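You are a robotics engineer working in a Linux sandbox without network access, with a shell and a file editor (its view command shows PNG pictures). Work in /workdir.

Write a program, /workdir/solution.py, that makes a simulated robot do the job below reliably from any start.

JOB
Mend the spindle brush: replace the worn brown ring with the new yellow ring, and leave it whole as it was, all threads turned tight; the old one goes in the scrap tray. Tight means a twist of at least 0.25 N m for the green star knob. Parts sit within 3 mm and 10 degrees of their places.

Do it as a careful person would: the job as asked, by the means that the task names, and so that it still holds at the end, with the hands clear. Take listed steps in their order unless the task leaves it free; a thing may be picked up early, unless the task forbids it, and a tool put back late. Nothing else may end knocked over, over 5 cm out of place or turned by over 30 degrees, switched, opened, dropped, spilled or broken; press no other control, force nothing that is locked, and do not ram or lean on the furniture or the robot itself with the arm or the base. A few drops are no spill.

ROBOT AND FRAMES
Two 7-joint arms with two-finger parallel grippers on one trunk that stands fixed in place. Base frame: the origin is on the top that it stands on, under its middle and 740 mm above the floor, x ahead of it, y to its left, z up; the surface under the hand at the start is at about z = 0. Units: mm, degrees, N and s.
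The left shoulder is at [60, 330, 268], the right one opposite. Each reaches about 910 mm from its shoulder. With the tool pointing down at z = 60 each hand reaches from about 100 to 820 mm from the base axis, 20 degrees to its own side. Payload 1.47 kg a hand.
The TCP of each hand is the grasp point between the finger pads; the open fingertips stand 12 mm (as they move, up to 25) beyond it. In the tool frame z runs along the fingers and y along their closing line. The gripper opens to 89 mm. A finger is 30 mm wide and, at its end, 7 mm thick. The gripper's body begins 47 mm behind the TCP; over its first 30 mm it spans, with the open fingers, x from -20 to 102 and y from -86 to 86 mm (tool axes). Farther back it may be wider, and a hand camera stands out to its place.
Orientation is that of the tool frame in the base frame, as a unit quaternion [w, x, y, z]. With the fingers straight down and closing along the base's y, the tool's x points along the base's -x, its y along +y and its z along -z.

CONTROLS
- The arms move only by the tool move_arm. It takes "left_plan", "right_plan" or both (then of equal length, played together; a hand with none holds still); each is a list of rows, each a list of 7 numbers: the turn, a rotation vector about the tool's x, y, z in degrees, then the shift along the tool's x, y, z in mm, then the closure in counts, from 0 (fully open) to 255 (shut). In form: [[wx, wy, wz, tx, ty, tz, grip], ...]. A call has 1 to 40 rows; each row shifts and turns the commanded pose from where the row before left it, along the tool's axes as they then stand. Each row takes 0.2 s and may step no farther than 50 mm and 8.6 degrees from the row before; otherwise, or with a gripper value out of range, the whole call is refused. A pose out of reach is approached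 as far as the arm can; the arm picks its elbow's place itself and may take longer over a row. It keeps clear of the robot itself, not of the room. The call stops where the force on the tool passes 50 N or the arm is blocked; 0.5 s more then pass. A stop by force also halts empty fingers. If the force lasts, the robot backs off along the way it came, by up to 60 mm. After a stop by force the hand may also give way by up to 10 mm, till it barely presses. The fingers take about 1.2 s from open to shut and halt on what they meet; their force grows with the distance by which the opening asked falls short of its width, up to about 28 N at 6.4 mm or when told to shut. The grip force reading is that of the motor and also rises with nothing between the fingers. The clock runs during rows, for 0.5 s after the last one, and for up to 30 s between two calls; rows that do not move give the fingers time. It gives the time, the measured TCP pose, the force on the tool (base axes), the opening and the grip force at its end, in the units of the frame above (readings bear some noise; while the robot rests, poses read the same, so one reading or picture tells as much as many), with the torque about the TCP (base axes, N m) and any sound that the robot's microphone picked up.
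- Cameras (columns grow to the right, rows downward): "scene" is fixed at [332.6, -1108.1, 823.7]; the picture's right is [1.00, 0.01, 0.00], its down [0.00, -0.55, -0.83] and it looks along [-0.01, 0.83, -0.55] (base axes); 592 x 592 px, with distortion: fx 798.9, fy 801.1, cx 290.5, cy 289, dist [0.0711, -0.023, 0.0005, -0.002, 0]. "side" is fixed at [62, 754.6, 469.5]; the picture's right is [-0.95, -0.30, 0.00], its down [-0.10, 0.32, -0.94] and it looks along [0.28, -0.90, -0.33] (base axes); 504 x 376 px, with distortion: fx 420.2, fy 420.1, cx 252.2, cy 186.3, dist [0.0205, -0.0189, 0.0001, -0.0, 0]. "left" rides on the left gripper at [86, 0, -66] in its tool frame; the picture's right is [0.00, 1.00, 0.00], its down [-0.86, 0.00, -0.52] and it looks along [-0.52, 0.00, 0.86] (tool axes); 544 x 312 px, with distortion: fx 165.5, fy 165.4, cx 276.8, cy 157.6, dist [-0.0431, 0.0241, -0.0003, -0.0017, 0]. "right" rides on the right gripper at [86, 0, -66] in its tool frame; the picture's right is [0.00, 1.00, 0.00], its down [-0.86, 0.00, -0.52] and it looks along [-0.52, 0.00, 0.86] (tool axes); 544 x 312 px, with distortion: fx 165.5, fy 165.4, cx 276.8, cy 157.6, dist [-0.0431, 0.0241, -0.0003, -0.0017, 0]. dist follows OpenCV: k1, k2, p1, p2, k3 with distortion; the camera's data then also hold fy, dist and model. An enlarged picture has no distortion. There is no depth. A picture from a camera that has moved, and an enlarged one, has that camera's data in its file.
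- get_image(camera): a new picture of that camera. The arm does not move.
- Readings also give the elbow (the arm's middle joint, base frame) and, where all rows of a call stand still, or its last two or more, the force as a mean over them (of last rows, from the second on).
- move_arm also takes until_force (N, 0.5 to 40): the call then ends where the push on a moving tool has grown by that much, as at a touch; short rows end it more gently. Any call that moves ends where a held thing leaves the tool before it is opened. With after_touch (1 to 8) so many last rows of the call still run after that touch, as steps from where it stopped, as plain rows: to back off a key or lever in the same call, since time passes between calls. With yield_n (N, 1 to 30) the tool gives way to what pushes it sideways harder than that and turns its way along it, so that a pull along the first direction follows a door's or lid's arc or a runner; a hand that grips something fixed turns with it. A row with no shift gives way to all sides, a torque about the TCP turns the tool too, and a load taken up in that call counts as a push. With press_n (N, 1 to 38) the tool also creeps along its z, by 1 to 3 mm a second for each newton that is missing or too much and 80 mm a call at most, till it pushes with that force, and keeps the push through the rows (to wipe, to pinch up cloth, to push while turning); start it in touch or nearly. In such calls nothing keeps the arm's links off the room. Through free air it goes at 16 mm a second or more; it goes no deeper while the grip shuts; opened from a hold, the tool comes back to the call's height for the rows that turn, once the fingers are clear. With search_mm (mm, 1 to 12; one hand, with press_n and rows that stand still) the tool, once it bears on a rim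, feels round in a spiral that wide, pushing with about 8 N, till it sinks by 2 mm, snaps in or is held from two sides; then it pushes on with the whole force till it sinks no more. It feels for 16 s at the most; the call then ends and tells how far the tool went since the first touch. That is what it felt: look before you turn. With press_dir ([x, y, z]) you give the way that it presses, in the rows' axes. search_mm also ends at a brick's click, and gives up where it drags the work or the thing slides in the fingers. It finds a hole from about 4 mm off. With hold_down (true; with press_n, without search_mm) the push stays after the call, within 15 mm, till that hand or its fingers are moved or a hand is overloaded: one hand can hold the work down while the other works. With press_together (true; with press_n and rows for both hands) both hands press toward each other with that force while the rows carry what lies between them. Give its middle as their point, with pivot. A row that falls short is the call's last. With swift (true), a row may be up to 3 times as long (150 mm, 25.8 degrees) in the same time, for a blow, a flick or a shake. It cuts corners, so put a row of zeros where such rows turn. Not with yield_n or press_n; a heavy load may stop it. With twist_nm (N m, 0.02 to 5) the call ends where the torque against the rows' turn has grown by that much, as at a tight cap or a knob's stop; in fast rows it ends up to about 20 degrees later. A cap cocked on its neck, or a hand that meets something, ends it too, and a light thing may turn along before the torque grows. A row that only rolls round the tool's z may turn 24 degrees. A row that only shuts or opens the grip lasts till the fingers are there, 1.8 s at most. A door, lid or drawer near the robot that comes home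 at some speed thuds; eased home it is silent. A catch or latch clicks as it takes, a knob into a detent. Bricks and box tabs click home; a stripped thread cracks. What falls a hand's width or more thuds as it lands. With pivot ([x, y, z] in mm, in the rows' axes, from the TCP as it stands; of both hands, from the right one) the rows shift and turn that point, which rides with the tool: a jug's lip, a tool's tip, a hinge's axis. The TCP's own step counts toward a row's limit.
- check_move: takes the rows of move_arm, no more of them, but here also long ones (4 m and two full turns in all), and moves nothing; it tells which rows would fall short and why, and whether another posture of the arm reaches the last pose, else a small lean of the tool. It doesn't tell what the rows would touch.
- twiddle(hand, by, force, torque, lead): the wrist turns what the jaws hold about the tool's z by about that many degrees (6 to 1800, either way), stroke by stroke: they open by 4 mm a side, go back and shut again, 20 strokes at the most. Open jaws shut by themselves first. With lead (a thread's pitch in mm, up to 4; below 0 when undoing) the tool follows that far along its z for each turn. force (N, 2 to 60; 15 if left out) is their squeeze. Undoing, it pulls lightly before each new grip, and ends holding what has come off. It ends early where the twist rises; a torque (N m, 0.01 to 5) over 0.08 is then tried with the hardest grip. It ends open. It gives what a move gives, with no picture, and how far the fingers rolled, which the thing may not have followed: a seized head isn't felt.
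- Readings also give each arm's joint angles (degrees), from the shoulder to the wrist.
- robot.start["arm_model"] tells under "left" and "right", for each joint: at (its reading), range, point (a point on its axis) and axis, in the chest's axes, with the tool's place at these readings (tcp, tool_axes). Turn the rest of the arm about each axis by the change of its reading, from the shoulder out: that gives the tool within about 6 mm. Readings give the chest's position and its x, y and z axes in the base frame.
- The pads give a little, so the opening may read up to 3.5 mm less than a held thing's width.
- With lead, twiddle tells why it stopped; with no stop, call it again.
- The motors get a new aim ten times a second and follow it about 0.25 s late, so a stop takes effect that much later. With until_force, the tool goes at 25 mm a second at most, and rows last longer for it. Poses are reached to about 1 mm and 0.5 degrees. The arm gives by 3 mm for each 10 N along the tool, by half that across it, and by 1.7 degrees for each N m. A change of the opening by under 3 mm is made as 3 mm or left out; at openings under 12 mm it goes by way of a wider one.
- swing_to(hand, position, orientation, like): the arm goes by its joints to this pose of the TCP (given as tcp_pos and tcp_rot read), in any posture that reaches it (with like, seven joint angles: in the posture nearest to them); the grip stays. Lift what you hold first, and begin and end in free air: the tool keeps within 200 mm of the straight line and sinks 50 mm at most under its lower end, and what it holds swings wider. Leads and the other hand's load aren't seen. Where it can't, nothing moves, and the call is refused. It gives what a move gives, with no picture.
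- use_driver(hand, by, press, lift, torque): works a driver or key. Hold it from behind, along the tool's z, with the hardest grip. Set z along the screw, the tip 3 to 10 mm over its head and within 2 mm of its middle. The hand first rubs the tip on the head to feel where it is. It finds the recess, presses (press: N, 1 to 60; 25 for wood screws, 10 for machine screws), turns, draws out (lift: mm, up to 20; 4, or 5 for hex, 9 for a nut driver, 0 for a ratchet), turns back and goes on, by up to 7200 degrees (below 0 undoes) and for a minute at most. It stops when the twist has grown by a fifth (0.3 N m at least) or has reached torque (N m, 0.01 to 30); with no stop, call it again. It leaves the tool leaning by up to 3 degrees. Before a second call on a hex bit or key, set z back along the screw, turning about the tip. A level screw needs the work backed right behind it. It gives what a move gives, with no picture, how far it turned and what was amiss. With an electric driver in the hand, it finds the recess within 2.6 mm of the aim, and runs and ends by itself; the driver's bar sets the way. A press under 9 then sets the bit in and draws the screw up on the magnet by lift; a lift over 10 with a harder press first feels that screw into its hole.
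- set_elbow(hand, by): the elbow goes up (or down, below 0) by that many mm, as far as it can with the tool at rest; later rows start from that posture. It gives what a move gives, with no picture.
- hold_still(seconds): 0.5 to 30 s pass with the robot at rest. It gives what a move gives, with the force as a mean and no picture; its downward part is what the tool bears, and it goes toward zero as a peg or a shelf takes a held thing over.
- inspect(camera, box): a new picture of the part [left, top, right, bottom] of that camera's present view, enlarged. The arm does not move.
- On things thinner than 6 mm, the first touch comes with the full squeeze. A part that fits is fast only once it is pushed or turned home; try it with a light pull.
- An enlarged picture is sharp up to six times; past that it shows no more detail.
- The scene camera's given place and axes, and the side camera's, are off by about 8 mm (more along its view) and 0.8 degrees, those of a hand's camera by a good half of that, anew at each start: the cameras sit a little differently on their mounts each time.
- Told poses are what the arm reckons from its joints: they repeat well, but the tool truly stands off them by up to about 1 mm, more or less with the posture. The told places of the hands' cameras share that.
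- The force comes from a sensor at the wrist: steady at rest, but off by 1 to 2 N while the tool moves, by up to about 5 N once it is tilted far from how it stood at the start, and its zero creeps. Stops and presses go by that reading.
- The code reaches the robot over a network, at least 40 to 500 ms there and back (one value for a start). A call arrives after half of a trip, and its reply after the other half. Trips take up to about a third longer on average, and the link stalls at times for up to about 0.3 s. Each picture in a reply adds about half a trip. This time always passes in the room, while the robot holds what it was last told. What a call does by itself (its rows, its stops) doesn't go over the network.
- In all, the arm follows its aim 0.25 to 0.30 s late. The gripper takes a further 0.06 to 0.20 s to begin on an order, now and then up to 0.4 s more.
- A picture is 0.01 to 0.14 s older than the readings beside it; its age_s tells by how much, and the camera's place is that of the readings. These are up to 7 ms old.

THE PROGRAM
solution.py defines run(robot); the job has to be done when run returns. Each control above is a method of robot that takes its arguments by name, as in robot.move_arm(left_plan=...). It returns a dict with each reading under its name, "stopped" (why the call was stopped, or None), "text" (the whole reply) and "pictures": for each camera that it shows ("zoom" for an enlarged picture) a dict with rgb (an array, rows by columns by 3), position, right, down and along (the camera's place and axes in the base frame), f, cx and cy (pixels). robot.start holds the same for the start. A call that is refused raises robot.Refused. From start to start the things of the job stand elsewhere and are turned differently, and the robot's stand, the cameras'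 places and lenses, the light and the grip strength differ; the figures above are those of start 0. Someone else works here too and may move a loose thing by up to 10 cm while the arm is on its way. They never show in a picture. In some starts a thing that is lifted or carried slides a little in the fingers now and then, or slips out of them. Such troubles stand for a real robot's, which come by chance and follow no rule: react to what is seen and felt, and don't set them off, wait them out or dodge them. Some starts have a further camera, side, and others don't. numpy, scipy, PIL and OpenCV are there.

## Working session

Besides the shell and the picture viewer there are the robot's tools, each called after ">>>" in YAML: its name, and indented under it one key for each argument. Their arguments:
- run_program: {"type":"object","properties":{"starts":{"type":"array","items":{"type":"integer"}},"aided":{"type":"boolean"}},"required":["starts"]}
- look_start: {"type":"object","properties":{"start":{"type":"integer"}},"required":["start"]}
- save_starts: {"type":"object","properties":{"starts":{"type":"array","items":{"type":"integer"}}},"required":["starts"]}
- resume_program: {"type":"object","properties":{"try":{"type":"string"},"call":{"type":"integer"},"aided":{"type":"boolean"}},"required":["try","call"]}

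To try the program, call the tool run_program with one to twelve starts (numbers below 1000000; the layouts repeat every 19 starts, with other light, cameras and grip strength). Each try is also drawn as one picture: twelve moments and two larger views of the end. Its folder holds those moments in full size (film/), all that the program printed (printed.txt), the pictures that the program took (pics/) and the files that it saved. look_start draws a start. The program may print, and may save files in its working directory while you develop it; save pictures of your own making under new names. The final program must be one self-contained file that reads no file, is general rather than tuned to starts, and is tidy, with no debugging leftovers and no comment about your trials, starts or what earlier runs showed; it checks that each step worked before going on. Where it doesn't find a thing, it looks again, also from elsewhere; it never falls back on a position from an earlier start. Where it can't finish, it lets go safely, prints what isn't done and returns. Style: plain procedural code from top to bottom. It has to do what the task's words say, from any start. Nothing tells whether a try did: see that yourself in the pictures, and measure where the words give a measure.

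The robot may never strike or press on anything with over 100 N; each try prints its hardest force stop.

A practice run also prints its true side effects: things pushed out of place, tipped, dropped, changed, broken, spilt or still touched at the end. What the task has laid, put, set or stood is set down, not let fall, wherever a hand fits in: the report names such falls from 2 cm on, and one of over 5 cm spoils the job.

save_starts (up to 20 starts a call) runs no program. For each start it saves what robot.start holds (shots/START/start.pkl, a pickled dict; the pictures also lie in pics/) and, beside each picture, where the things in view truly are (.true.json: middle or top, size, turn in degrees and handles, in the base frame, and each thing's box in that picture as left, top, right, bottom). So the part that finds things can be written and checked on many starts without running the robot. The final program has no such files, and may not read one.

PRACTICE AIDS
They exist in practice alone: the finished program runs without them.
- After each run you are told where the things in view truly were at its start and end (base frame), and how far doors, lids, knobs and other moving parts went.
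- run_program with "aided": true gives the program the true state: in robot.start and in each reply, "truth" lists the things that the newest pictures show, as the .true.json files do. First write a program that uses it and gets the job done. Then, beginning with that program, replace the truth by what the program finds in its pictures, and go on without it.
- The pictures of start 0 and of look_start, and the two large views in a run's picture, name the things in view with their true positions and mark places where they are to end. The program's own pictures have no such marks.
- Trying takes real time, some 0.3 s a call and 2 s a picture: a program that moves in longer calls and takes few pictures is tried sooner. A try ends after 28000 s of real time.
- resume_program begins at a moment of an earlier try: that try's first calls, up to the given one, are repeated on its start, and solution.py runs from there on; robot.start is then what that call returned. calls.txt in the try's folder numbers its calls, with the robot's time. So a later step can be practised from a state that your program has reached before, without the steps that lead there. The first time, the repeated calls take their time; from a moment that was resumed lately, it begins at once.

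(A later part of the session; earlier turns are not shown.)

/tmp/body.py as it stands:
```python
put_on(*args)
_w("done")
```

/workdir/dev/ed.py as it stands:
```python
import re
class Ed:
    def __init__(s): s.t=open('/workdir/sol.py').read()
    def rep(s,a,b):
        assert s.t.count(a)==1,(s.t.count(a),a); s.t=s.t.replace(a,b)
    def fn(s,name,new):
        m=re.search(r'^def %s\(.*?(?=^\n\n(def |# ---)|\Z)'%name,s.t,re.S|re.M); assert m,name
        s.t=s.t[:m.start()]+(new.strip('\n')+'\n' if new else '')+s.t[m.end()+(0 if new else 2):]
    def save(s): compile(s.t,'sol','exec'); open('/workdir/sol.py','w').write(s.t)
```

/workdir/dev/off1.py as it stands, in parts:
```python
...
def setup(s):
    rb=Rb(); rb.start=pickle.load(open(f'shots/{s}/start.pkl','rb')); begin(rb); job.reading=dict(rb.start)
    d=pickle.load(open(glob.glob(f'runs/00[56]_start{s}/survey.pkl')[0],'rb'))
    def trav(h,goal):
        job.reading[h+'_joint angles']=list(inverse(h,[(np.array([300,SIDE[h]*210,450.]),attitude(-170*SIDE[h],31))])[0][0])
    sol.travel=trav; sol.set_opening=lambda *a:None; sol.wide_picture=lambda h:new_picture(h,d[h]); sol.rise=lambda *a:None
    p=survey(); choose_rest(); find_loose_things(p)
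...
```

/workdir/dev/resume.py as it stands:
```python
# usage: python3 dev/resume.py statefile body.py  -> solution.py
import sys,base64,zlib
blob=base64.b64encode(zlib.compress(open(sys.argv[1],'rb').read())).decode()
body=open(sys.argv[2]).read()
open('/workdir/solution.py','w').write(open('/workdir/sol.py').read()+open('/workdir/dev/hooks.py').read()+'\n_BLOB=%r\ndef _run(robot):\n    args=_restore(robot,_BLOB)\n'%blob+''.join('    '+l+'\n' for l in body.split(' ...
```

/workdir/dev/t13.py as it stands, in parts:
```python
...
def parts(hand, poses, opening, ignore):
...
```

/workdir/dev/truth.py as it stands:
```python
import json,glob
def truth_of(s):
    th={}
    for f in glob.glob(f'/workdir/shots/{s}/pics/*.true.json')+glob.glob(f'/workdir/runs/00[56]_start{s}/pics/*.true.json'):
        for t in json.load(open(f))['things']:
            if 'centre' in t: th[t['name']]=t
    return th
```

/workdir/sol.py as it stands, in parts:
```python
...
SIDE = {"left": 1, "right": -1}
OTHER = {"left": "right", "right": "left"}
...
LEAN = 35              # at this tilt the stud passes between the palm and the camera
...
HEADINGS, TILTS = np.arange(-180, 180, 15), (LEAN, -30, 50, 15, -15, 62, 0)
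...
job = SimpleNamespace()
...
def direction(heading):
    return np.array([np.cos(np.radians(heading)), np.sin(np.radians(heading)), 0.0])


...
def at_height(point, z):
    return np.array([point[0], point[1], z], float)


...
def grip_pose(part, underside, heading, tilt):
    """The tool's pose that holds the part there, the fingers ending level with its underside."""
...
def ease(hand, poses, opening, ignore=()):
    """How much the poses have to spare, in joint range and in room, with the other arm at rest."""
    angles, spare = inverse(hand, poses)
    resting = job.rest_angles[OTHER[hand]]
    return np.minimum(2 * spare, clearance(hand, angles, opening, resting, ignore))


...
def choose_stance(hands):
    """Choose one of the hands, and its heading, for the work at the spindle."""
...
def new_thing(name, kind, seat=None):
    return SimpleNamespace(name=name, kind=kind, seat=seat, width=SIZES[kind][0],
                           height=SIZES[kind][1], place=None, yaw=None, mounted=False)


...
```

>>> resume_program:
  try: "runs/017_start33"
  call: 269
  aided: true

```text
start 33: the program crashed; ended at 598 s after 8 calls; force stops 0; side effects: none; picture: runs/019_start33/film.png
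truly, at the start (base frame, mm): black ring middle [223.0, 180.0, 32.0], turned -90.0 degrees; black ring middle [223.0, 180.0, 58.0], turned -90.0 degrees; yellow ring middle [71.0, 178.0, 8.0], turned -21.0 degrees; white ring middle [223.0, 180.0, 110.0], turned -90.0 degrees; white ring middle [223.0, 180.0, 136.0], turned -90.0 degrees; silver flange middle [223.0, 180.0, 149.0], turned -90.0 degrees; green star knob middle [223.0, 180.0, 164.0], turned -90.0 degrees; worn brown ring middle [223.0, 180.0, 84.0], turned -90.0 degrees; brush scrap top [250.0, 465.0, 4.0], turned -87.0 degrees; leaflet middle [523.0, 103.0, 133.0], turned -73.0 degrees; scrap tray middle [250.0, 465.0, 15.0], turned -87.0 degrees
truly, at the end (base frame, mm): black ring middle [223.0, 180.0, 32.0], turned -90.0 degrees; black ring middle [223.0, 180.0, 58.0], turned -90.0 degrees; yellow ring middle [223.0, 180.0, 84.0], turned 180.0 degrees; white ring middle [223.0, 180.0, 109.0], turned -91.0 degrees; white ring middle [223.0, 180.0, 135.0], turned -90.0 degrees; silver flange middle [145.0, 276.0, 5.0], turned -65.0 degrees; green star knob middle [328.0, 110.0, 10.0], turned -86.0 degrees; worn brown ring middle [253.0, 462.0, 12.0], turned 30.0 degrees; brush scrap top [250.0, 465.0, 4.0], turned -87.0 degrees; scrap tray middle [250.0, 465.0, 15.0], turned -87.0 degrees; leaflet middle [523.0, 103.0, 133.0], turned -73.0 degrees
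Traceback (most recent call last):
  File "solution.py", line 1358, in run
    try: _run(robot)
         ~~~~^^^^^^^
  File "solution.py", line 1365, in _run
    put_on(*args)
    ~~~~~~^^^^^^^
  File "solution.py", line 1341, in g
    return f(*a)
  File "solution.py", line 1302, in g
    try: r = f(*a, **k)
             ~^^^^^^^^^
  File "solution.py", line 1148, in put_on
    fetch_for_mounting(part)
    ~~~~~~~~~~~~~~~~~~^^^^^^
  File "solution.py", line 1128, in fetch_for_mounting
    take(part, grips_for_mounting)
    ~~~~^^^^^^^^^^^^^^^^^^^^^^^^^^
  File "solution.py", line 1302, in g
    try: r = f(*a, **k)
             ~^^^^^^^^^
  File "solution.py", line 894, in take
    raise RuntimeError(f"there is no room to grip the {part.name}")
RuntimeError: there is no room to grip the flange
```

```bash
cd /workdir && cat > dev/t15.py <<'EOF'
import sys; sys.path.insert(0,'/workdir'); sys.path.insert(0,'/workdir/dev')
from off1 import *
exec(open('dev/t13.py').read().split('for s,p,kind')[0].split('np.set_printoptions')[1].split('\n',1)[1])
np.set_printoptions(precision=0,suppress=True,linewidth=250)
setup(14); job.axis=np.array([224.,181,0]); choose_stance(SIDE); job.yellow.place=None
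H=np.arange(-180,180,5)
for p,kind in (((145,276),'flange'),((150,260),'flange'),((140,265),'yellow')):
    part=new_thing('x',kind); print(p,kind)
    for name,hs in (('vertical',((0,0),(45,0),(120,0),(215,0))),('runup',((0,0),(45,0),(45,80),(120,80),(215,80)))):
      out=[]
      for hand in SIDE:
       for tilt in range(-35,71,5):
            poses=[grip_pose(part,at_height(p,z)-b*np.sign(tilt)*direction(h),h,tilt) for h in H for z,b in hs]
            e=ease(hand,poses,part.width+20).reshape(len(H),-1)
            i=e.min(1).argmax(); j=e[i].argmin()
            g,a=parts(hand,[poses[i*len(hs)+j]],part.width+20,())
            out.append((round(e[i,j],1),hand,tilt,H[i],hs[j],g[0],a[0]))
      print(name)
      for o in sorted(out,key=lambda o:-o[0])[:4]: print('  ',*o)
EOF
python3 dev/t15.py
```

```text
(145, 276) flange
vertical
   4.1 left -35 -5 (0, 0) [  8.  81.  10. 440.   4.  96.] [ 18. -14.   0. 173.   9.  56.   6.]
   4.0 left -30 -5 (0, 0) [  4.  62.   9. 447.   3.  99.] [ 19. -21.   0. 177.   8.  54.   7.]
   2.7 left 40 -170 (0, 0) [  2.  89.   3. 450.   0.  93.] [   8.   -9.    0.  170.   14.   58. -173.]
   2.2 left 35 -170 (0, 0) [  4.  71.   0. 458.  -1. 120.] [  10.  -16.    0.  174.   13.   56. -171.]
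runup
   3.1 left -35 5 (0, 0) [  7.  75.   4. 452.   0.  98.] [ 12. -15.   0. 174.  12.  56.   8.]
   3.0 left -30 5 (0, 0) [  3.  56.   4. 460.  -1. 101.] [ 14. -23.   0. 178.  12.  54.  10.]
   2.7 left 40 -170 (0, 0) [  2.  89.   3. 450.   0.  93.] [   8.   -9.    0.  170.   14.   58. -173.]
   2.2 left 35 -170 (0, 0) [  4.  71.   0. 458.  -1. 120.] [  10.  -16.    0.  174.   13.   56. -171.]
(150, 260) flange
vertical
   3.8 left 45 -145 (0, 0) [  4.  86.   9. 468.   2. 133.] [  -4.   -6.    0.  171.   25.   59. -171.]
   3.8 left 50 -145 (0, 0) [  2.  92.   9. 476.   2. 121.] [  -6.    1.    0.  167.   25.   62. -173.]
   3.4 left 40 -145 (120, 0) [ 13.   6.   8. 443.   9. 175.] [  -6.  -43.    0.  168.   18.   91. -157.]
   3.0 left -35 35 (120, 0) [ 11.  44.   4. 454.   9. 162.] [ -4. -50.   0. 170.  17.  90.  27.]
runup
   3.8 left 40 -145 (0, 0) [  7.  67.   9. 461.   2. 136.] [  -2.  -13.    0.  174.   25.   56. -168.]
   3.8 left 45 -145 (0, 0) [  4.  86.   9. 468.   2. 133.] [  -4.   -6.    0.  171.   25.   59. -171.]
   3.8 left 50 -145 (0, 0) [  2.  92.   9. 476.   2. 121.] [  -6.    1.    0.  167.   25.   62. -173.]
   3.1 left -35 35 (45, 0) [  4.  56.   4. 471.   4. 138.] [ -1. -36.   0. 177.  20.  70.  22.]
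(140, 265) yellow
vertical
   2.9 left -30 0 (0, 0) [  3.  55.   4. 444.   0. 106.] [ 20. -22.   0. 178.  12.  53.  10.]
   1.7 left 30 -175 (0, 0) [  2.  52.  -2. 448.  -1. 141.] [  18.  -23.    0.  179.   14.   53. -169.]
   0.8 left 50 -150 (0, 0) [  1.  89.  -7. 476.  -9. 118.] [  -4.    0.    0.  167.   22.   61. -174.]
   0.6 left 45 -150 (0, 0) [  3.  83.  -8. 471.  -9. 127.] [  -2.   -6.    0.  171.   23.   59. -172.]
runup
   0.8 left 50 -150 (0, 0) [  1.  89.  -7. 476.  -9. 118.] [  -4.    0.    0.  167.   22.   61. -174.]
   0.6 left 45 -150 (0, 0) [  3.  83.  -8. 471.  -9. 127.] [  -2.   -6.    0.  171.   23.   59. -172.]
   0.5 left 40 -150 (0, 0) [  6.  64.  -8. 465.  -9. 140.] [  -0.  -13.    0.  175.   23.   56. -169.]
   0.4 left -35 30 (0, 0) [  2.  46.  -9. 477.  -9. 126.] [  3. -21.   0. 179.  22.  55.  14.]
```

```bash
cd /workdir && cat > dev/e15.py <<'EOF'
exec(open('dev/ed.py').read()); e=Ed()
e.fn('all_grips','''
def all_grips():
    """Every hand, heading and tilt, ending with finer steps for parts in cramped places."""
    hands = (job.hand, OTHER[job.hand])
    return ([(hand, HEADINGS, tilt) for tilt in TILTS for hand in hands]
            + [(hand, np.arange(-180, 180, 5), tilt) for tilt in (-32, LEAN, 45) for hand in hands])
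''')
e.save()
EOF
python3 dev/e15.py; python3 dev/resume.py runs/017_start33/state_269_put_on.pkl /tmp/body.py
```

```text
(no output)
```

>>> resume_program:
  try: "runs/017_start33"
  call: 269
  aided: true

```text
start 33: the program crashed; ended at 620 s after 17 calls; force stops 0; side effects: none; picture: runs/020_start33/film.png
truly, at the start (base frame, mm): black ring middle [223.0, 180.0, 32.0], turned -90.0 degrees; black ring middle [223.0, 180.0, 58.0], turned -90.0 degrees; yellow ring middle [71.0, 178.0, 8.0], turned -21.0 degrees; white ring middle [223.0, 180.0, 110.0], turned -90.0 degrees; white ring middle [223.0, 180.0, 136.0], turned -90.0 degrees; silver flange middle [223.0, 180.0, 149.0], turned -90.0 degrees; green star knob middle [223.0, 180.0, 164.0], turned -90.0 degrees; worn brown ring middle [223.0, 180.0, 84.0], turned -90.0 degrees; brush scrap top [250.0, 465.0, 4.0], turned -87.0 degrees; leaflet middle [523.0, 103.0, 133.0], turned -73.0 degrees; scrap tray middle [250.0, 465.0, 15.0], turned -87.0 degrees
truly, at the end (base frame, mm): black ring middle [223.0, 180.0, 32.0], turned -90.0 degrees; black ring middle [223.0, 180.0, 58.0], turned -90.0 degrees; yellow ring middle [223.0, 180.0, 84.0], turned 180.0 degrees; white ring middle [223.0, 180.0, 109.0], turned -91.0 degrees; white ring middle [223.0, 180.0, 135.0], turned -90.0 degrees; silver flange middle [145.0, 276.0, 5.0], turned -65.0 degrees; green star knob middle [328.0, 110.0, 10.0], turned -86.0 degrees; worn brown ring middle [253.0, 462.0, 12.0], turned 30.0 degrees; brush scrap top [250.0, 465.0, 4.0], turned -87.0 degrees; scrap tray middle [250.0, 465.0, 15.0], turned -87.0 degrees; leaflet middle [523.0, 103.0, 133.0], turned -73.0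 degrees
Traceback (most recent call last):
  File "solution.py", line 1361, in run
    try: _run(robot)
         ~~~~^^^^^^^
  File "solution.py", line 1368, in _run
    put_on(*args)
    ~~~~~~^^^^^^^
  File "solution.py", line 1344, in g
    return f(*a)
  File "solution.py", line 1305, in g
    try: r = f(*a, **k)
             ~^^^^^^^^^
  File "solution.py", line 1151, in put_on
    fetch_for_mounting(part)
    ~~~~~~~~~~~~~~~~~~^^^^^^
  File "solution.py", line 1131, in fetch_for_mounting
    take(part, grips_for_mounting)
    ~~~~^^^^^^^^^^^^^^^^^^^^^^^^^^
  File "solution.py", line 1305, in g
    try: r = f(*a, **k)
             ~^^^^^^^^^
  File "solution.py", line 897, in take
    raise RuntimeError(f"there is no room to grip the {part.name}")
RuntimeError: there is no room to grip the flange
```

```bash
cd /workdir && grep -v "likeness\|> rest" runs/020_start33/log.txt | cut -c1-250 | head -50
```

```text
 582.0  > put_on flange
 582.0   > take flange 
 582.0    < choose_grip flange [232. 304.   0.] ((left,_,35),(left,_,35),(right,_,35),(left,_,-30)) = (left,-105,35) 
 584.2    . 1 sw l [233.  308.2 243.7] F [ 1.4 -1.7 -0.5] Mz -0.15 w 74.4 J -31 -47 1 154 25 99 -138 
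 586.1    . 2 mo l [232.7 307.2  73.5] F [ 1.1 -1.2 -0.5] Mz -0.12 w 60.5 J -28 -26 4 172 32 62 -152 
 586.1    . 3 inspect
 586.1    < measure pic flange [232. 304.   0.] 35 = None 
 586.1    > look_for flange left ([232. 304.   0.])
 587.9     . 4 mo l [232.9 307.2  73.6] F [ 1.1 -1.3 -0.6] Mz -0.11 w 60.5 J -28 -26 4 172 32 62 -152 
 591.2     . 5 mo l [233. 307. 243.] F [ 1.1 -1.3 -0.7] Mz -0.12 w 60.5 J -31 -48 1 155 25 98 -137 
 591.2     > search flange left ([232. 304.   0.])
 591.2      . 6 get_image
 591.2      < spot pic flange ([232. 304.   0.]) = True [143.5 275.    0. ]
 591.2     < search = True 
 591.2    < choose_grip flange [143.5 275.    0. ] ((left,_,35),(left,_,35),(right,_,35),(left,_,-30)) = (left,-5,-32) 
 597.7    . 7 sw l [146.9 274.6 243.5] F [ 0.3  0.1 -0.2] Mz 0.03 w 60.5 J 16 -49 0 153 6 108 11 
 599.6    . 8 mo l [146.8 275.2 178. ] F [0.4 0.  0. ] Mz 0.02 w 60.5 J 0 -49 15 163 12 98 0 
 599.6    < choose_grip flange [143.5 275.    0. ] ((left,_,35),(left,_,35),(right,_,35),(left,_,-30)) = (left,0,-30) 
 603.2    . 9 mo l [146.7 275.2 242.9] F [ 0.2  0.4 -0.2] Mz 0.04 w 60.5 J -2 -51 14 153 11 110 0 
 604.8    . 10 sw l [146.3 275.  243.9] F [ 0.5  0.1 -0.2] Mz 0.01 w 60.5 J 14 -53 0 154 7 107 14 
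 605.8    . 11 mo l [146.1 275.  224.2] F [ 0.5 -0.1 -0.1] Mz 0.0 w 60.5 J 14 -53 0 157 7 104 14 
 605.8    < choose_grip flange [143.5 275.    0. ] ((left,_,35),(left,_,35),(right,_,35),(left,_,-30)) = (left,5,-32) 
 609.0    . 12 mo l [146.  275.3 242.9] F [ 0.2  0.2 -0.2] Mz 0.02 w 60.5 J 14 -53 0 154 7 107 14 
 610.3    . 13 sw l [146.9 275.  243.7] F [0. 0. 0.] Mz 0.01 w 60.5 J 10 -51 0 154 9 108 16 
 611.4    . 14 mo l [146.5 275.1 228.1] F [ 0.4 -0.2 -0.1] Mz -0.01 w 60.5 J 10 -51 0 156 9 106 15 
 611.4    < choose_grip flange [143.5 275.    0. ] ((left,_,35),(left,_,35),(right,_,35),(left,_,-30)) = (left,-170,35) 
 614.4    . 15 mo l [146.9 275.2 243.5] F [ 0.6 -0.2 -0.3] Mz -0.01 w 60.5 J 10 -51 0 154 9 108 16 
 619.1    . 16 sw l [147.1 275.4 243.5] F [ 0.7 -0.2 -0.2] Mz -0.01 w 60.5 J 8 -49 -1 154 10 109 -162 
 620.2    . 17 mo l [147.4 275.7 230.8] F [ 0.7 -0.1 -0.3] Mz -0.01 w 60.5 J 9 -49 -2 156 9 106 -162 
 620.2    < choose_grip flange [143.5 275.    0. ] ((left,_,35),(left,_,35),(right,_,35),(left,_,-30)) = None 
 620.2    ! take RuntimeError('there is no room to grip the flange')
 620.2   ! put_on RuntimeError('there is no room to grip the flange')
 620.2  Traceback (most recent call last):
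  File "solution.py", line 1361, in run
    try: _run(robot)
         ~~~~^^^^^^^
  File "solution.py", line 1368, in _run
    put_on(*args)
    ~~~~~~^^^^^^^
  File "solution.py", line 1344, in g
    return f(*a)
  File "solution.py", line 1305, in g
    try: r = f(*a, **k)
             ~^^^^^^^^^
  File "solution.py", line 1151, in put_on
    fetch_for_mounting(part)
    ~~~~~~~~~~~~~~~~~~^^^^^^
  File "solution.py", line 1131, in fetch_for_mounting
    take(part, grips_for_mounting)
    ~~~~^^^^^^^^^^^^^^^^^^^^^^^^^^
```

```bash
cd /workdir && cat > dev/t16.py <<'EOF'
import sys; sys.path.insert(0,'/workdir'); sys.path.insert(0,'/workdir/dev')
from off1 import *
exec(open('dev/t13.py').read().split('for s,p,kind')[0].split('np.set_printoptions')[1].split('\n',1)[1])
np.set_printoptions(precision=0,suppress=True,linewidth=250)
setup(14); job.axis=np.array([224.,181,0]); choose_stance(SIDE); job.yellow.place=None
part=new_thing('x','flange'); p=(143.5,275)
for h,t in ((-5,-32),(0,-30),(-170,35)):
    poses=[grip_pose(part,at_height(p,z),h,t) for z in range(215,-1,-15)]
    g,a=parts('left',poses,60,())
    print(h,t)
    for q,x,y in zip(poses,g,a): print(q[0],x,y)
EOF
python3 dev/t16.py
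```

```text
-5 -32
[147. 275. 244.] [ 28.  37.   8. 390.  77. 167.] [ 16. -50.   0. 153.   6. 108.  12.]
[147. 275. 229.] [ 25.  44.   8. 392.  66. 162.] [ 16. -49.   0. 156.   6. 105.  11.]
[147. 275. 214.] [ 23.  53.   9. 395.  56. 157.] [ 17. -49.   0. 158.   6. 103.  11.]
[147. 275. 199.] [ 21.  50.   8. 398.  48. 153.] [ 17. -49.   0. 160.   6. 100.  11.]
[147. 275. 184.] [ 19.  48.  10. 402.  42. 148.] [ 17. -48.   0. 162.   6.  97.  11.]
[147. 275. 169.] [ 17.  48.   8. 404.  31. 143.] [ 17. -47.   0. 164.   6.  94.  11.]
[147. 275. 154.] [ 15.  49.   9. 407.  21. 138.] [ 17. -45.   0. 166.   6.  91.  10.]
[147. 275. 139.] [ 13.  52.   8. 411.  16. 133.] [ 17. -44.   0. 168.   6.  87.  10.]
[147. 275. 124.] [ 11.  57.   8. 414.  15. 129.] [ 17. -42.   0. 170.   7.  84.  10.]
[147. 275. 109.] [ 10.  62.   9. 418.  13. 124.] [ 17. -39.   0. 171.   7.  80.   9.]
[147. 275.  94.] [  9.  69.   8. 423.   7. 119.] [ 18. -36.   0. 172.   7.  76.   9.]
[147. 275.  79.] [  8.  78.  10. 428.   6. 114.] [ 18. -33.   0. 173.   7.  71.   9.]
[147. 275.  64.] [  7.  74.   8. 433.   6. 109.] [ 18. -29.   0. 174.   7.  66.   8.]
[147. 275.  49.] [  6.  71.   9. 438.   6. 105.] [ 18. -25.   0. 175.   8.  62.   8.]
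[147. 275.  34.] [  6.  69.   8. 444.   6. 100.] [ 19. -20.   0. 175.   9.  56.   7.]
0 -30
[147. 275. 244.] [ 27.  35.   6. 402.  76. 161.] [ 14. -53.   0. 154.   7. 107.  14.]
[147. 275. 229.] [ 24.  42.   6. 404.  68. 161.] [ 14. -53.   0. 157.   7. 105.  14.]
[147. 275. 214.] [ 22.  50.   6. 406.  62. 157.] [ 14. -52.   0. 159.   7. 102.  14.]
[147. 275. 199.] [ 20.  46.   5. 409.  56. 152.] [ 14. -52.   0. 161.   7. 100.  14.]
[147. 275. 184.] [ 17.  44.   7. 413.  43. 148.] [ 14. -51.   0. 164.   7.  97.  13.]
[147. 275. 169.] [ 15.  44.   5. 415.  31. 143.] [ 14. -50.   0. 166.   7.  94.  13.]
[147. 275. 154.] [ 13.  45.   6. 418.  21. 138.] [ 15. -49.   0. 168.   7.  91.  13.]
[147. 275. 139.] [ 12.  48.   6. 421.  14. 133.] [ 15. -48.   0. 169.   7.  87.  13.]
[147. 275. 124.] [ 10.  52.   6. 424.  13. 128.] [ 15. -46.   0. 171.   7.  84.  12.]
[147. 275. 109.] [  8.  58.   6. 428.  13. 124.] [ 15. -43.   0. 173.   8.  80.  12.]
[147. 275.  94.] [  7.  65.   5. 432.  13. 119.] [ 15. -41.   0. 174.   8.  76.  11.]
[147. 275.  79.] [  6.  69.   7. 437.  11. 114.] [ 16. -37.   0. 175.   8.  71.  11.]
[147. 275.  64.] [  5.  64.   5. 442.  11. 109.] [ 16. -33.   0. 176.   9.  66.  10.]
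[147. 275.  49.] [  4.  60.   6. 447.  11. 104.] [ 16. -29.   0. 177.   9.  61.  10.]
[147. 275.  34.] [  4.  58.   6. 452.   4. 100.] [ 17. -24.   0. 177.  10.  56.   9.]
-170 35
[147. 276. 244.] [ 12.  29.   1. 421.  74. 173.] [   6.  -49.    0.  154.   10.  109. -163.]
[147. 276. 229.] [ 11.  26.   1. 421.  65. 174.] [   6.  -49.    0.  156.   10.  106. -164.]
[147. 276. 214.] [ 11.  19.   2. 422.  59. 176.] [   7.  -48.    0.  158.   10.  104. -164.]
[147. 276. 199.] [ 11.  14.   1. 424.  51. 175.] [   7.  -47.    0.  160.   10.  101. -164.]
[147. 276. 184.] [ 10.  10.   3. 425.  38. 170.] [   7.  -47.    0.  162.   10.   98. -165.]
[147. 276. 169.] [ 10.   8.   1. 428.  25. 165.] [   7.  -45.    0.  164.   10.   95. -165.]
[147. 276. 154.] [ 10.  10.   2. 430.  14. 160.] [   7.  -44.    0.  166.   10.   91. -165.]
[147. 276. 139.] [  9.  14.   0. 433.   8. 155.] [   8.  -42.    0.  168.   10.   88. -166.]
[147. 276. 124.] [  9.  21.  -0. 437.   7. 151.] [   8.  -40.    0.  169.   10.   84. -166.]
[147. 276. 109.] [  8.  29.   1. 440.   7. 146.] [   8.  -37.    0.  171.   10.   80. -167.]
[147. 276.  94.] [  8.  37.  -0. 444.   7. 141.] [   8.  -34.    0.  172.   11.   76. -167.]
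[147. 276.  79.] [  7.  46.   1. 449.   7. 136.] [   9.  -31.    0.  173.   11.   72. -168.]
[147. 276.  64.] [  6.  56.  -0. 453.   7. 131.] [   9.  -27.    0.  174.   12.   67. -169.]
[147. 276.  49.] [  5.  68.  -0. 458.   7. 127.] [   9.  -23.    0.  174.   12.   62. -170.]
[147. 276.  34.] [  4.  70.   0. 460.   4. 122.] [  10.  -18.    0.  175.   13.   57. -171.]
```

```bash
cd /workdir && python3 dev/resume.py runs/017_start32/state_237_put_on.pkl /tmp/body.py
```

```text
(no output)
```

>>> resume_program:
  try: "runs/017_start32"
  call: 237
  aided: true

```text
start 32: the program crashed; ended at 556 s after 50 calls; force stops 0; side effects: none; picture: runs/021_start32/film.png
truly, at the start (base frame, mm): black ring middle [285.0, 252.0, 32.0], turned -135.0 degrees; red spacer middle [285.0, 252.0, 45.0], turned -135.0 degrees; black ring middle [285.0, 252.0, 58.0], turned -135.0 degrees; red spacer middle [285.0, 252.0, 71.0], turned -135.0 degrees; yellow ring middle [79.0, 93.0, 8.0], turned 31.0 degrees; red spacer middle [285.0, 252.0, 97.0], turned -135.0 degrees; white ring middle [285.0, 252.0, 110.0], turned -135.0 degrees; red spacer middle [285.0, 252.0, 123.0], turned -135.0 degrees; white ring middle [285.0, 252.0, 136.0], turned -135.0 degrees; silver flange middle [285.0, 252.0, 149.0], turned -135.0 degrees; green star knob middle [285.0, 252.0, 164.0], turned -135.0 degrees; worn brown ring middle [285.0, 252.0, 84.0], turned -135.0 degrees; brush scrap top [506.0, 435.0, 4.0], turned -132.0 degrees; leaflet middle [395.0, 37.0, 133.0], turned -138.0 degrees
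truly, at the end (base frame, mm): black ring middle [285.0, 252.0, 32.0], turned -135.0 degrees; red spacer middle [285.0, 252.0, 45.0], turned -135.0 degrees; black ring middle [285.0, 252.0, 58.0], turned -135.0 degrees; red spacer middle [285.0, 252.0, 71.0], turned -135.0 degrees; yellow ring middle [285.0, 252.0, 84.0], turned -45.0 degrees; red spacer middle [285.0, 252.0, 97.0], turned -135.0 degrees; white ring middle [285.0, 253.0, 110.0], turned -135.0 degrees; red spacer middle [146.0, 377.0, 5.0], turned -76.0 degrees; white ring middle [185.0, 136.0, 8.0], turned 165.0 degrees; silver flange middle [279.0, 375.0, 5.0], turned 45.0 degrees; green star knob middle [400.0, 304.0, 10.0], turned -86.0 degrees; worn brown ring middle [505.0, 438.0, 12.0], turned -120.0 degrees; brush scrap top [507.0, 435.0, 4.0], turned -132.0 degrees; leaflet middle [395.0, 37.0, 133.0], turned -138.0 degrees; scrap tray middle [507.0, 435.0, 15.0], turned -132.0 degrees
Traceback (most recent call last):
  File "solution.py", line 1361, in run
    try: _run(robot)
         ~~~~^^^^^^^
  File "solution.py", line 1368, in _run
    put_on(*args)
    ~~~~~~^^^^^^^
  File "solution.py", line 1344, in g
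    return f(*a)
  File "solution.py", line 1305, in g
    try: r = f(*a, **k)
             ~^^^^^^^^^
  File "solution.py", line 1151, in put_on
    fetch_for_mounting(part)
    ~~~~~~~~~~~~~~~~~~^^^^^^
  File "solution.py", line 1131, in fetch_for_mounting
    take(part, grips_for_mounting)
    ~~~~^^^^^^^^^^^^^^^^^^^^^^^^^^
  File "solution.py", line 1305, in g
    try: r = f(*a, **k)
             ~^^^^^^^^^
  File "solution.py", line 907, in take
    look_for(part, hand, misses)
    ~~~~~~~~^^^^^^^^^^^^^^^^^^^^
  File "solution.py", line 1305, in g
    try: r = f(*a, **k)
             ~^^^^^^^^^
  File "solution.py", line 830, in look_for
    raise RuntimeError(f"the {part.name} is lost")
RuntimeError: the upper spacer is lost
```

```bash
cd /workdir && grep -v "likeness\|> rest" runs/021_start32/log.txt | cut -c1-200 | head -70; ls runs/021_start32/pics
```

```text
 466.5  > put_on upper spacer
 466.5   > take upper spacer 
 466.5    < choose_grip upper spacer [208. 424.   0.] ((left,_,35),(left,_,35),(right,_,35),(left,_,-30)) = (left,135,35) 
 468.6    . 1 sw l [210.8 421.  244.5] F [-1.5  0.7  0.9] Mz -0.04 w 74.8 J 0 -44 2 153 -22 98 139 
 470.4    . 2 mo l [211.  421.2  73.9] F [-1.2  0.9  0.7] Mz 0.0 w 48.0 J -4 -22 2 169 -27 62 152 
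 470.4    . 3 inspect
 470.4    < measure pic upper spacer [208. 424.   0.] 35 = None 
 470.4    > look_for upper spacer left ([208. 424.   0.])
 471.8     . 4 mo l [211.1 421.1  74.4] F [-1.1  0.6  1. ] Mz -0.02 w 48.0 J -4 -23 2 170 -27 62 152 
 474.9     . 5 mo l [211.1 420.7 243.2] F [-1.5  0.9  0.5] Mz -0.02 w 48.0 J 0 -44 2 153 -22 97 139 
 474.9     > search upper spacer left ([208. 424.   0.])
 474.9      . 6 get_image
 474.9      < spot pic upper spacer ([208. 424.   0.]) = True [145.  374.5   0. ]
 474.9     < search = True 
 474.9    < choose_grip upper spacer [145.  374.5   0. ] ((left,_,35),(left,_,35),(right,_,35),(left,_,-30)) = (left,30,-32) 
 481.4    . 7 sw l [148.4 376.6 244.6] F [-0.5  0.7  1.4] Mz 0.08 w 48.0 J -28 -49 -1 152 0 108 2 
 483.0    . 8 mo l [147.9 376.1 138.1] F [-0.8  0.4  1.3] Mz 0.07 w 48.0 J -28 -43 -1 167 0 87 1 
 483.0    . 9 inspect
 483.0    < measure pic upper spacer [145.  374.5   0. ] 35 = None 
 483.0    > look_for upper spacer left ([208. 424.   0.],[145.  374.5   0. ])
 484.4     . 10 mo l [147.9 376.1 138.3] F [-0.8  0.6  1.1] Mz 0.09 w 48.0 J -28 -43 -1 167 0 87 1 
 486.4     . 11 mo l [148.4 376.2 242.5] F [-0.9  0.4  1.5] Mz 0.07 w 48.0 J -27 -49 -1 153 0 108 2 
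 486.4     > search upper spacer left ([208. 424.   0.],[145.  374.5   0. ])
 486.4      . 12 get_image
 486.4      < spot pic upper spacer ([208. 424.   0.],[145.  374.5   0. ]) = True [145. 378.   0.]
 486.4     < search = True 
 486.4    < choose_grip upper spacer [145. 378.   0.] ((left,_,35),(left,_,35),(right,_,35),(left,_,-30)) = (left,30,-32) 
 489.6    . 13 sw l [148.1 379.3 244.3] F [-0.8  0.3  1.3] Mz 0.07 w 48.0 J -29 -48 -1 152 0 108 1 
 491.2    . 14 mo l [148.2 380.5 138.2] F [-0.5  0.3  1.6] Mz 0.05 w 48.0 J -29 -42 -1 167 0 87 1 
 491.2    . 15 inspect
 491.2    < measure pic upper spacer [145. 378.   0.] 35 = None 
 491.2    > look_for upper spacer left ([208. 424.   0.],[145.  374.5   0. ],[145. 378.   0.])
 492.6     . 16 mo l [148.  381.  138.5] F [-0.5  0.4  1.5] Mz 0.06 w 48.0 J -29 -42 -1 167 -1 87 1 
 494.7     . 17 mo l [148.5 380.1 243.1] F [-0.7  0.5  1.4] Mz 0.08 w 48.0 J -28 -48 -1 152 0 108 1 
 494.7     > search upper spacer left ([208. 424.   0.],[145.  374.5   0. ],[145. 378.   0.])
 494.7      . 18 get_image
 494.7      < spot pic upper spacer ([208. 424.   0.],[145.  374.5   0. ],[145. 378.   0.]) = False None
 499.1      . 19 sw l [260.  190.  450.4] F [-0.8  0.8  1.3] Mz 0.07 w 48.0 J 20 -19 -2 100 17 126 -145 
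 499.1      . 20 get_image
 499.1      < spot pic upper spacer ([208. 424.   0.],[145.  374.5   0. ],[145. 378.   0.]) = False None
 502.1       . 21 sw l [290.1 451.  441.8] F [-0.1  0.6  0.8] Mz 0.02 w 48.0 J -32 -26 -3 105 8 114 -71 
 504.5       . 22 sw l [ 59.9 609.7 449.6] F [0.  0.3 0.1] Mz 0.0 w 48.0 J -87 -32 -2 109 -1 103 2 
 508.4      . 23 sw r [ 259.9 -189.8  450.1] F [0.2 0.3 0.2] Mz 0.05 w 75.2 J 20 -19 -2 100 17 126 -144 
 508.4      . 24 get_image
 508.4      < spot pic upper spacer ([208. 424.   0.],[145.  374.5   0. ],[145. 378.   0.]) = False None
 512.9       . 25 sw r [ 302.5 -189.8  449.6] F [ 0.1  0.2 -0.5] Mz 0.01 w 75.2 J 30 -32 0 109 0 103 0 
 515.0      . 26 sw l [325.8 466.6 444.7] F [ 0.1  0.  -0.1] Mz 0.0 w 48.0 J -35 -40 -1 119 10 90 -21 
 516.9      . 27 sw l [329.6 159.7 449.7] F [0.6 0.3 0.5] Mz -0.04 w 48.0 J 18 -48 0 129 21 76 -43 
 516.9      . 28 get_image
 516.9      < spot pic upper spacer ([208. 424.   0.],[145.  374.5   0. ],[145. 378.   0.]) = False None
 519.6       . 29 sw l [325.5 468.8 444.9] F [0.3 0.4 0.3] Mz -0.01 w 48.0 J -36 -40 0 119 10 89 -22 
 521.6       . 30 sw l [ 59.6 610.3 450.1] F [-0.1  0.5  0.2] Mz 0.01 w 48.0 J -87 -32 -2 109 -1 103 1 
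 523.4      . 31 sw r [ 314.6 -165.7  444.6] F [ 0.3  0.  -0.2] Mz 0.02 w 75.2 J 24 -40 0 119 11 89 -23 stopped (right hand): the arm was blocked (upper arm on something outside); the commanded pose i
 524.6      . 32 sw r [ 317.2 -163.8  441.3] F [ 0.2  0.  -0.1] Mz 0.03 w 75.2 J 24 -40 0 120 12 88 -25 stopped (right hand): the arm was blocked (upper arm on something outside); the commanded pose i
 525.8      . 33 sw r [ 316.8 -164.1  480.3] F [ 0.5  0.1 -0.6] Mz 0.04 w 75.2 J 24 -37 0 111 12 93 -24 
 527.0      . 34 sw r [ 323.5 -160.4  479.7] F [ 0.1  0.  -0.5] Mz 0.01 w 75.2 J 21 -40 0 116 16 87 -32 stopped (right hand): the arm was blocked (upper arm on something outside); the commanded pose i
 527.0      ! travel right [ 330. -160.  450.]
 529.0       . 35 sw r [ 302.5 -190.2  450.3] F [ 0.2  0.2 -0.2] Mz 0.02 w 75.2 J 29 -32 0 109 0 103 0 
 531.2      . 36 sw l [216.6 494.3 446. ] F [-0.7  0.5  0.4] Mz -0.01 w 48.0 J -26 -45 -1 119 -17 106 43 
 533.3      . 37 sw l [260.2 359.5 450. ] F [-0.2  0.8 -0.2] Mz -0.05 w 48.0 J 32 -57 1 128 -32 107 82 
 533.3      . 38 get_image
 533.3      < spot pic upper spacer ([208. 424.   0.],[145.  374.5   0. ],[145. 378.   0.]) = False None
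 536.0       . 39 sw l [216.9 494.8 446.3] F [-0.6  0.3  0.5] Mz -0.01 w 48.0 J -29 -44 1 118 -16 105 41 
 538.1       . 40 sw l [ 59.9 609.9 450. ] F [0.2 0.2 0.5] Mz 0.01 w 48.0 J -87 -32 -2 109 -1 103 1 
 540.7      . 41 sw r [ 296.8 -245.2  455.2] F [ 0.1  0.3 -0.6] Mz 0.01 w 75.2 J 30 -38 0 112 -10 105 27 stopped (right hand): the arm was blocked (upper arm on something outside); the commanded pose 
 541.8      . 42 sw r [ 296.6 -245.   455.3] F [ 0.1  0.4 -0.6] Mz 0.01 w 75.2 J 31 -38 0 112 -11 105 27 
 543.9      . 43 sw r [ 300.6 -259.3  462.3] F [ 0.   0.4 -0.8] Mz 0.02 w 75.2 J 31 -38 -1 112 -13 106 34 stopped (right hand): the arm was blocked (upper arm on something outside); the commanded pose
 545.1      . 44 sw r [ 300.2 -259.3  479.6] F [ 0.3  0.3 -0.6] Mz 0.01 w 75.2 J 31 -37 0 108 -13 108 33 
 547.2      . 45 sw r [ 299.4 -281.9  488.7] F [ 0.1  0.1 -0.6] Mz 0.01 w 75.2 J 31 -38 0 108 -18 109 44 stopped (right hand): the arm was blocked (upper arm on something outside); the commanded pose 
 547.2      ! travel right [ 260. -360.  450.]
285_zoom.json
285_zoom.png
288_left.json
288_left.png
291_zoom.json
291_zoom.png
294_left.json
294_left.png
297_zoom.json
297_zoom.png
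300_left.json
300_left.png
303_left.json
303_left.png
307_right.json
307_right.png
311_left.json
311_left.png
322_left.json
322_left.png
335_zoom.json
335_zoom.png
```

```bash
cd /workdir && cat dev/mont.py | head -20; ls runs/021_start32/film; python3 -c "
from PIL import Image
d='runs/021_start32/pics/'
ims=[Image.open(d+f).convert('RGB') for f in ('291_zoom.png','297_zoom.png','294_left.png','307_right.png')]
print([i.size for i in ims])
W=Image.new('RGB',(1200,900))
W.paste(ims[0].resize((560,560)),(0,0));W.paste(ims[1].resize((560,560)),(600,0));W.paste(ims[2],(0,580));W.paste(ims[3],(600,580));W.save('/tmp/a.png')"; grep -n likeness runs/021_start32/log.txt | head -8
```

```text
import sys
from PIL import Image, ImageDraw
out=sys.argv[1]; cols=int(sys.argv[2]); sc=float(sys.argv[3]); fs=sys.argv[4:]
ims=[Image.open(f).convert('RGB') for f in fs]
ims=[i.resize((int(i.width*sc),int(i.height*sc)),Image.LANCZOS) for i in ims]
w=max(i.width for i in ims);h=max(i.height for i in ims)
W=Image.new('RGB',(w*cols,h*((len(ims)+cols-1)//cols)))
for j,im in enumerate(ims):
    ImageDraw.Draw(im).text((3,3),'/'.join(fs[j].split('/')[-1:]),fill=(255,255,0))
    W.paste(im,((j%cols)*w,(j//cols)*h))
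W.save(out)
00_0s.png
01_26s.png
02_50s.png
03_86s.png
04_109s.png
05_136s.png
06_172s.png
07_218s.png
08_272s.png
09_381s.png
10_470s.png
11_556s.png
[(544, 314), (544, 314), (544, 312), (544, 312)]
8: 470.4     < likeness pic upper spacer [208. 424.   0.] 35 = (_,_) 0.00 [201. 391.   0.]
15: 474.9       < likeness pic upper spacer [250.   0.   0.] 700 = (_,_) 0.47 [145.  374.5   0. ]
23: 483.0     < likeness pic upper spacer [145.  374.5   0. ] 35 = (_,_) 0.33 [147.  375.5   0. ]
30: 486.4       < likeness pic upper spacer [250.   0.   0.] 700 = (_,_) 0.64 [145. 378.   0.]
38: 491.2     < likeness pic upper spacer [145. 378.   0.] 35 = (_,_) 0.37 [147. 376.   0.]
45: 494.7       < likeness pic upper spacer [250.   0.   0.] 700 = (_,_) 0.73 [148.5 378.    0. ]
50: 499.1       < likeness pic upper spacer [250.   0.   0.] 700 = (_,_) 0.34 [145. 371.   0.]
57: 508.4       < likeness pic upper spacer [250.   0.   0.] 700 = (_,_) 0.50 [148.5 374.5   0. ]
```

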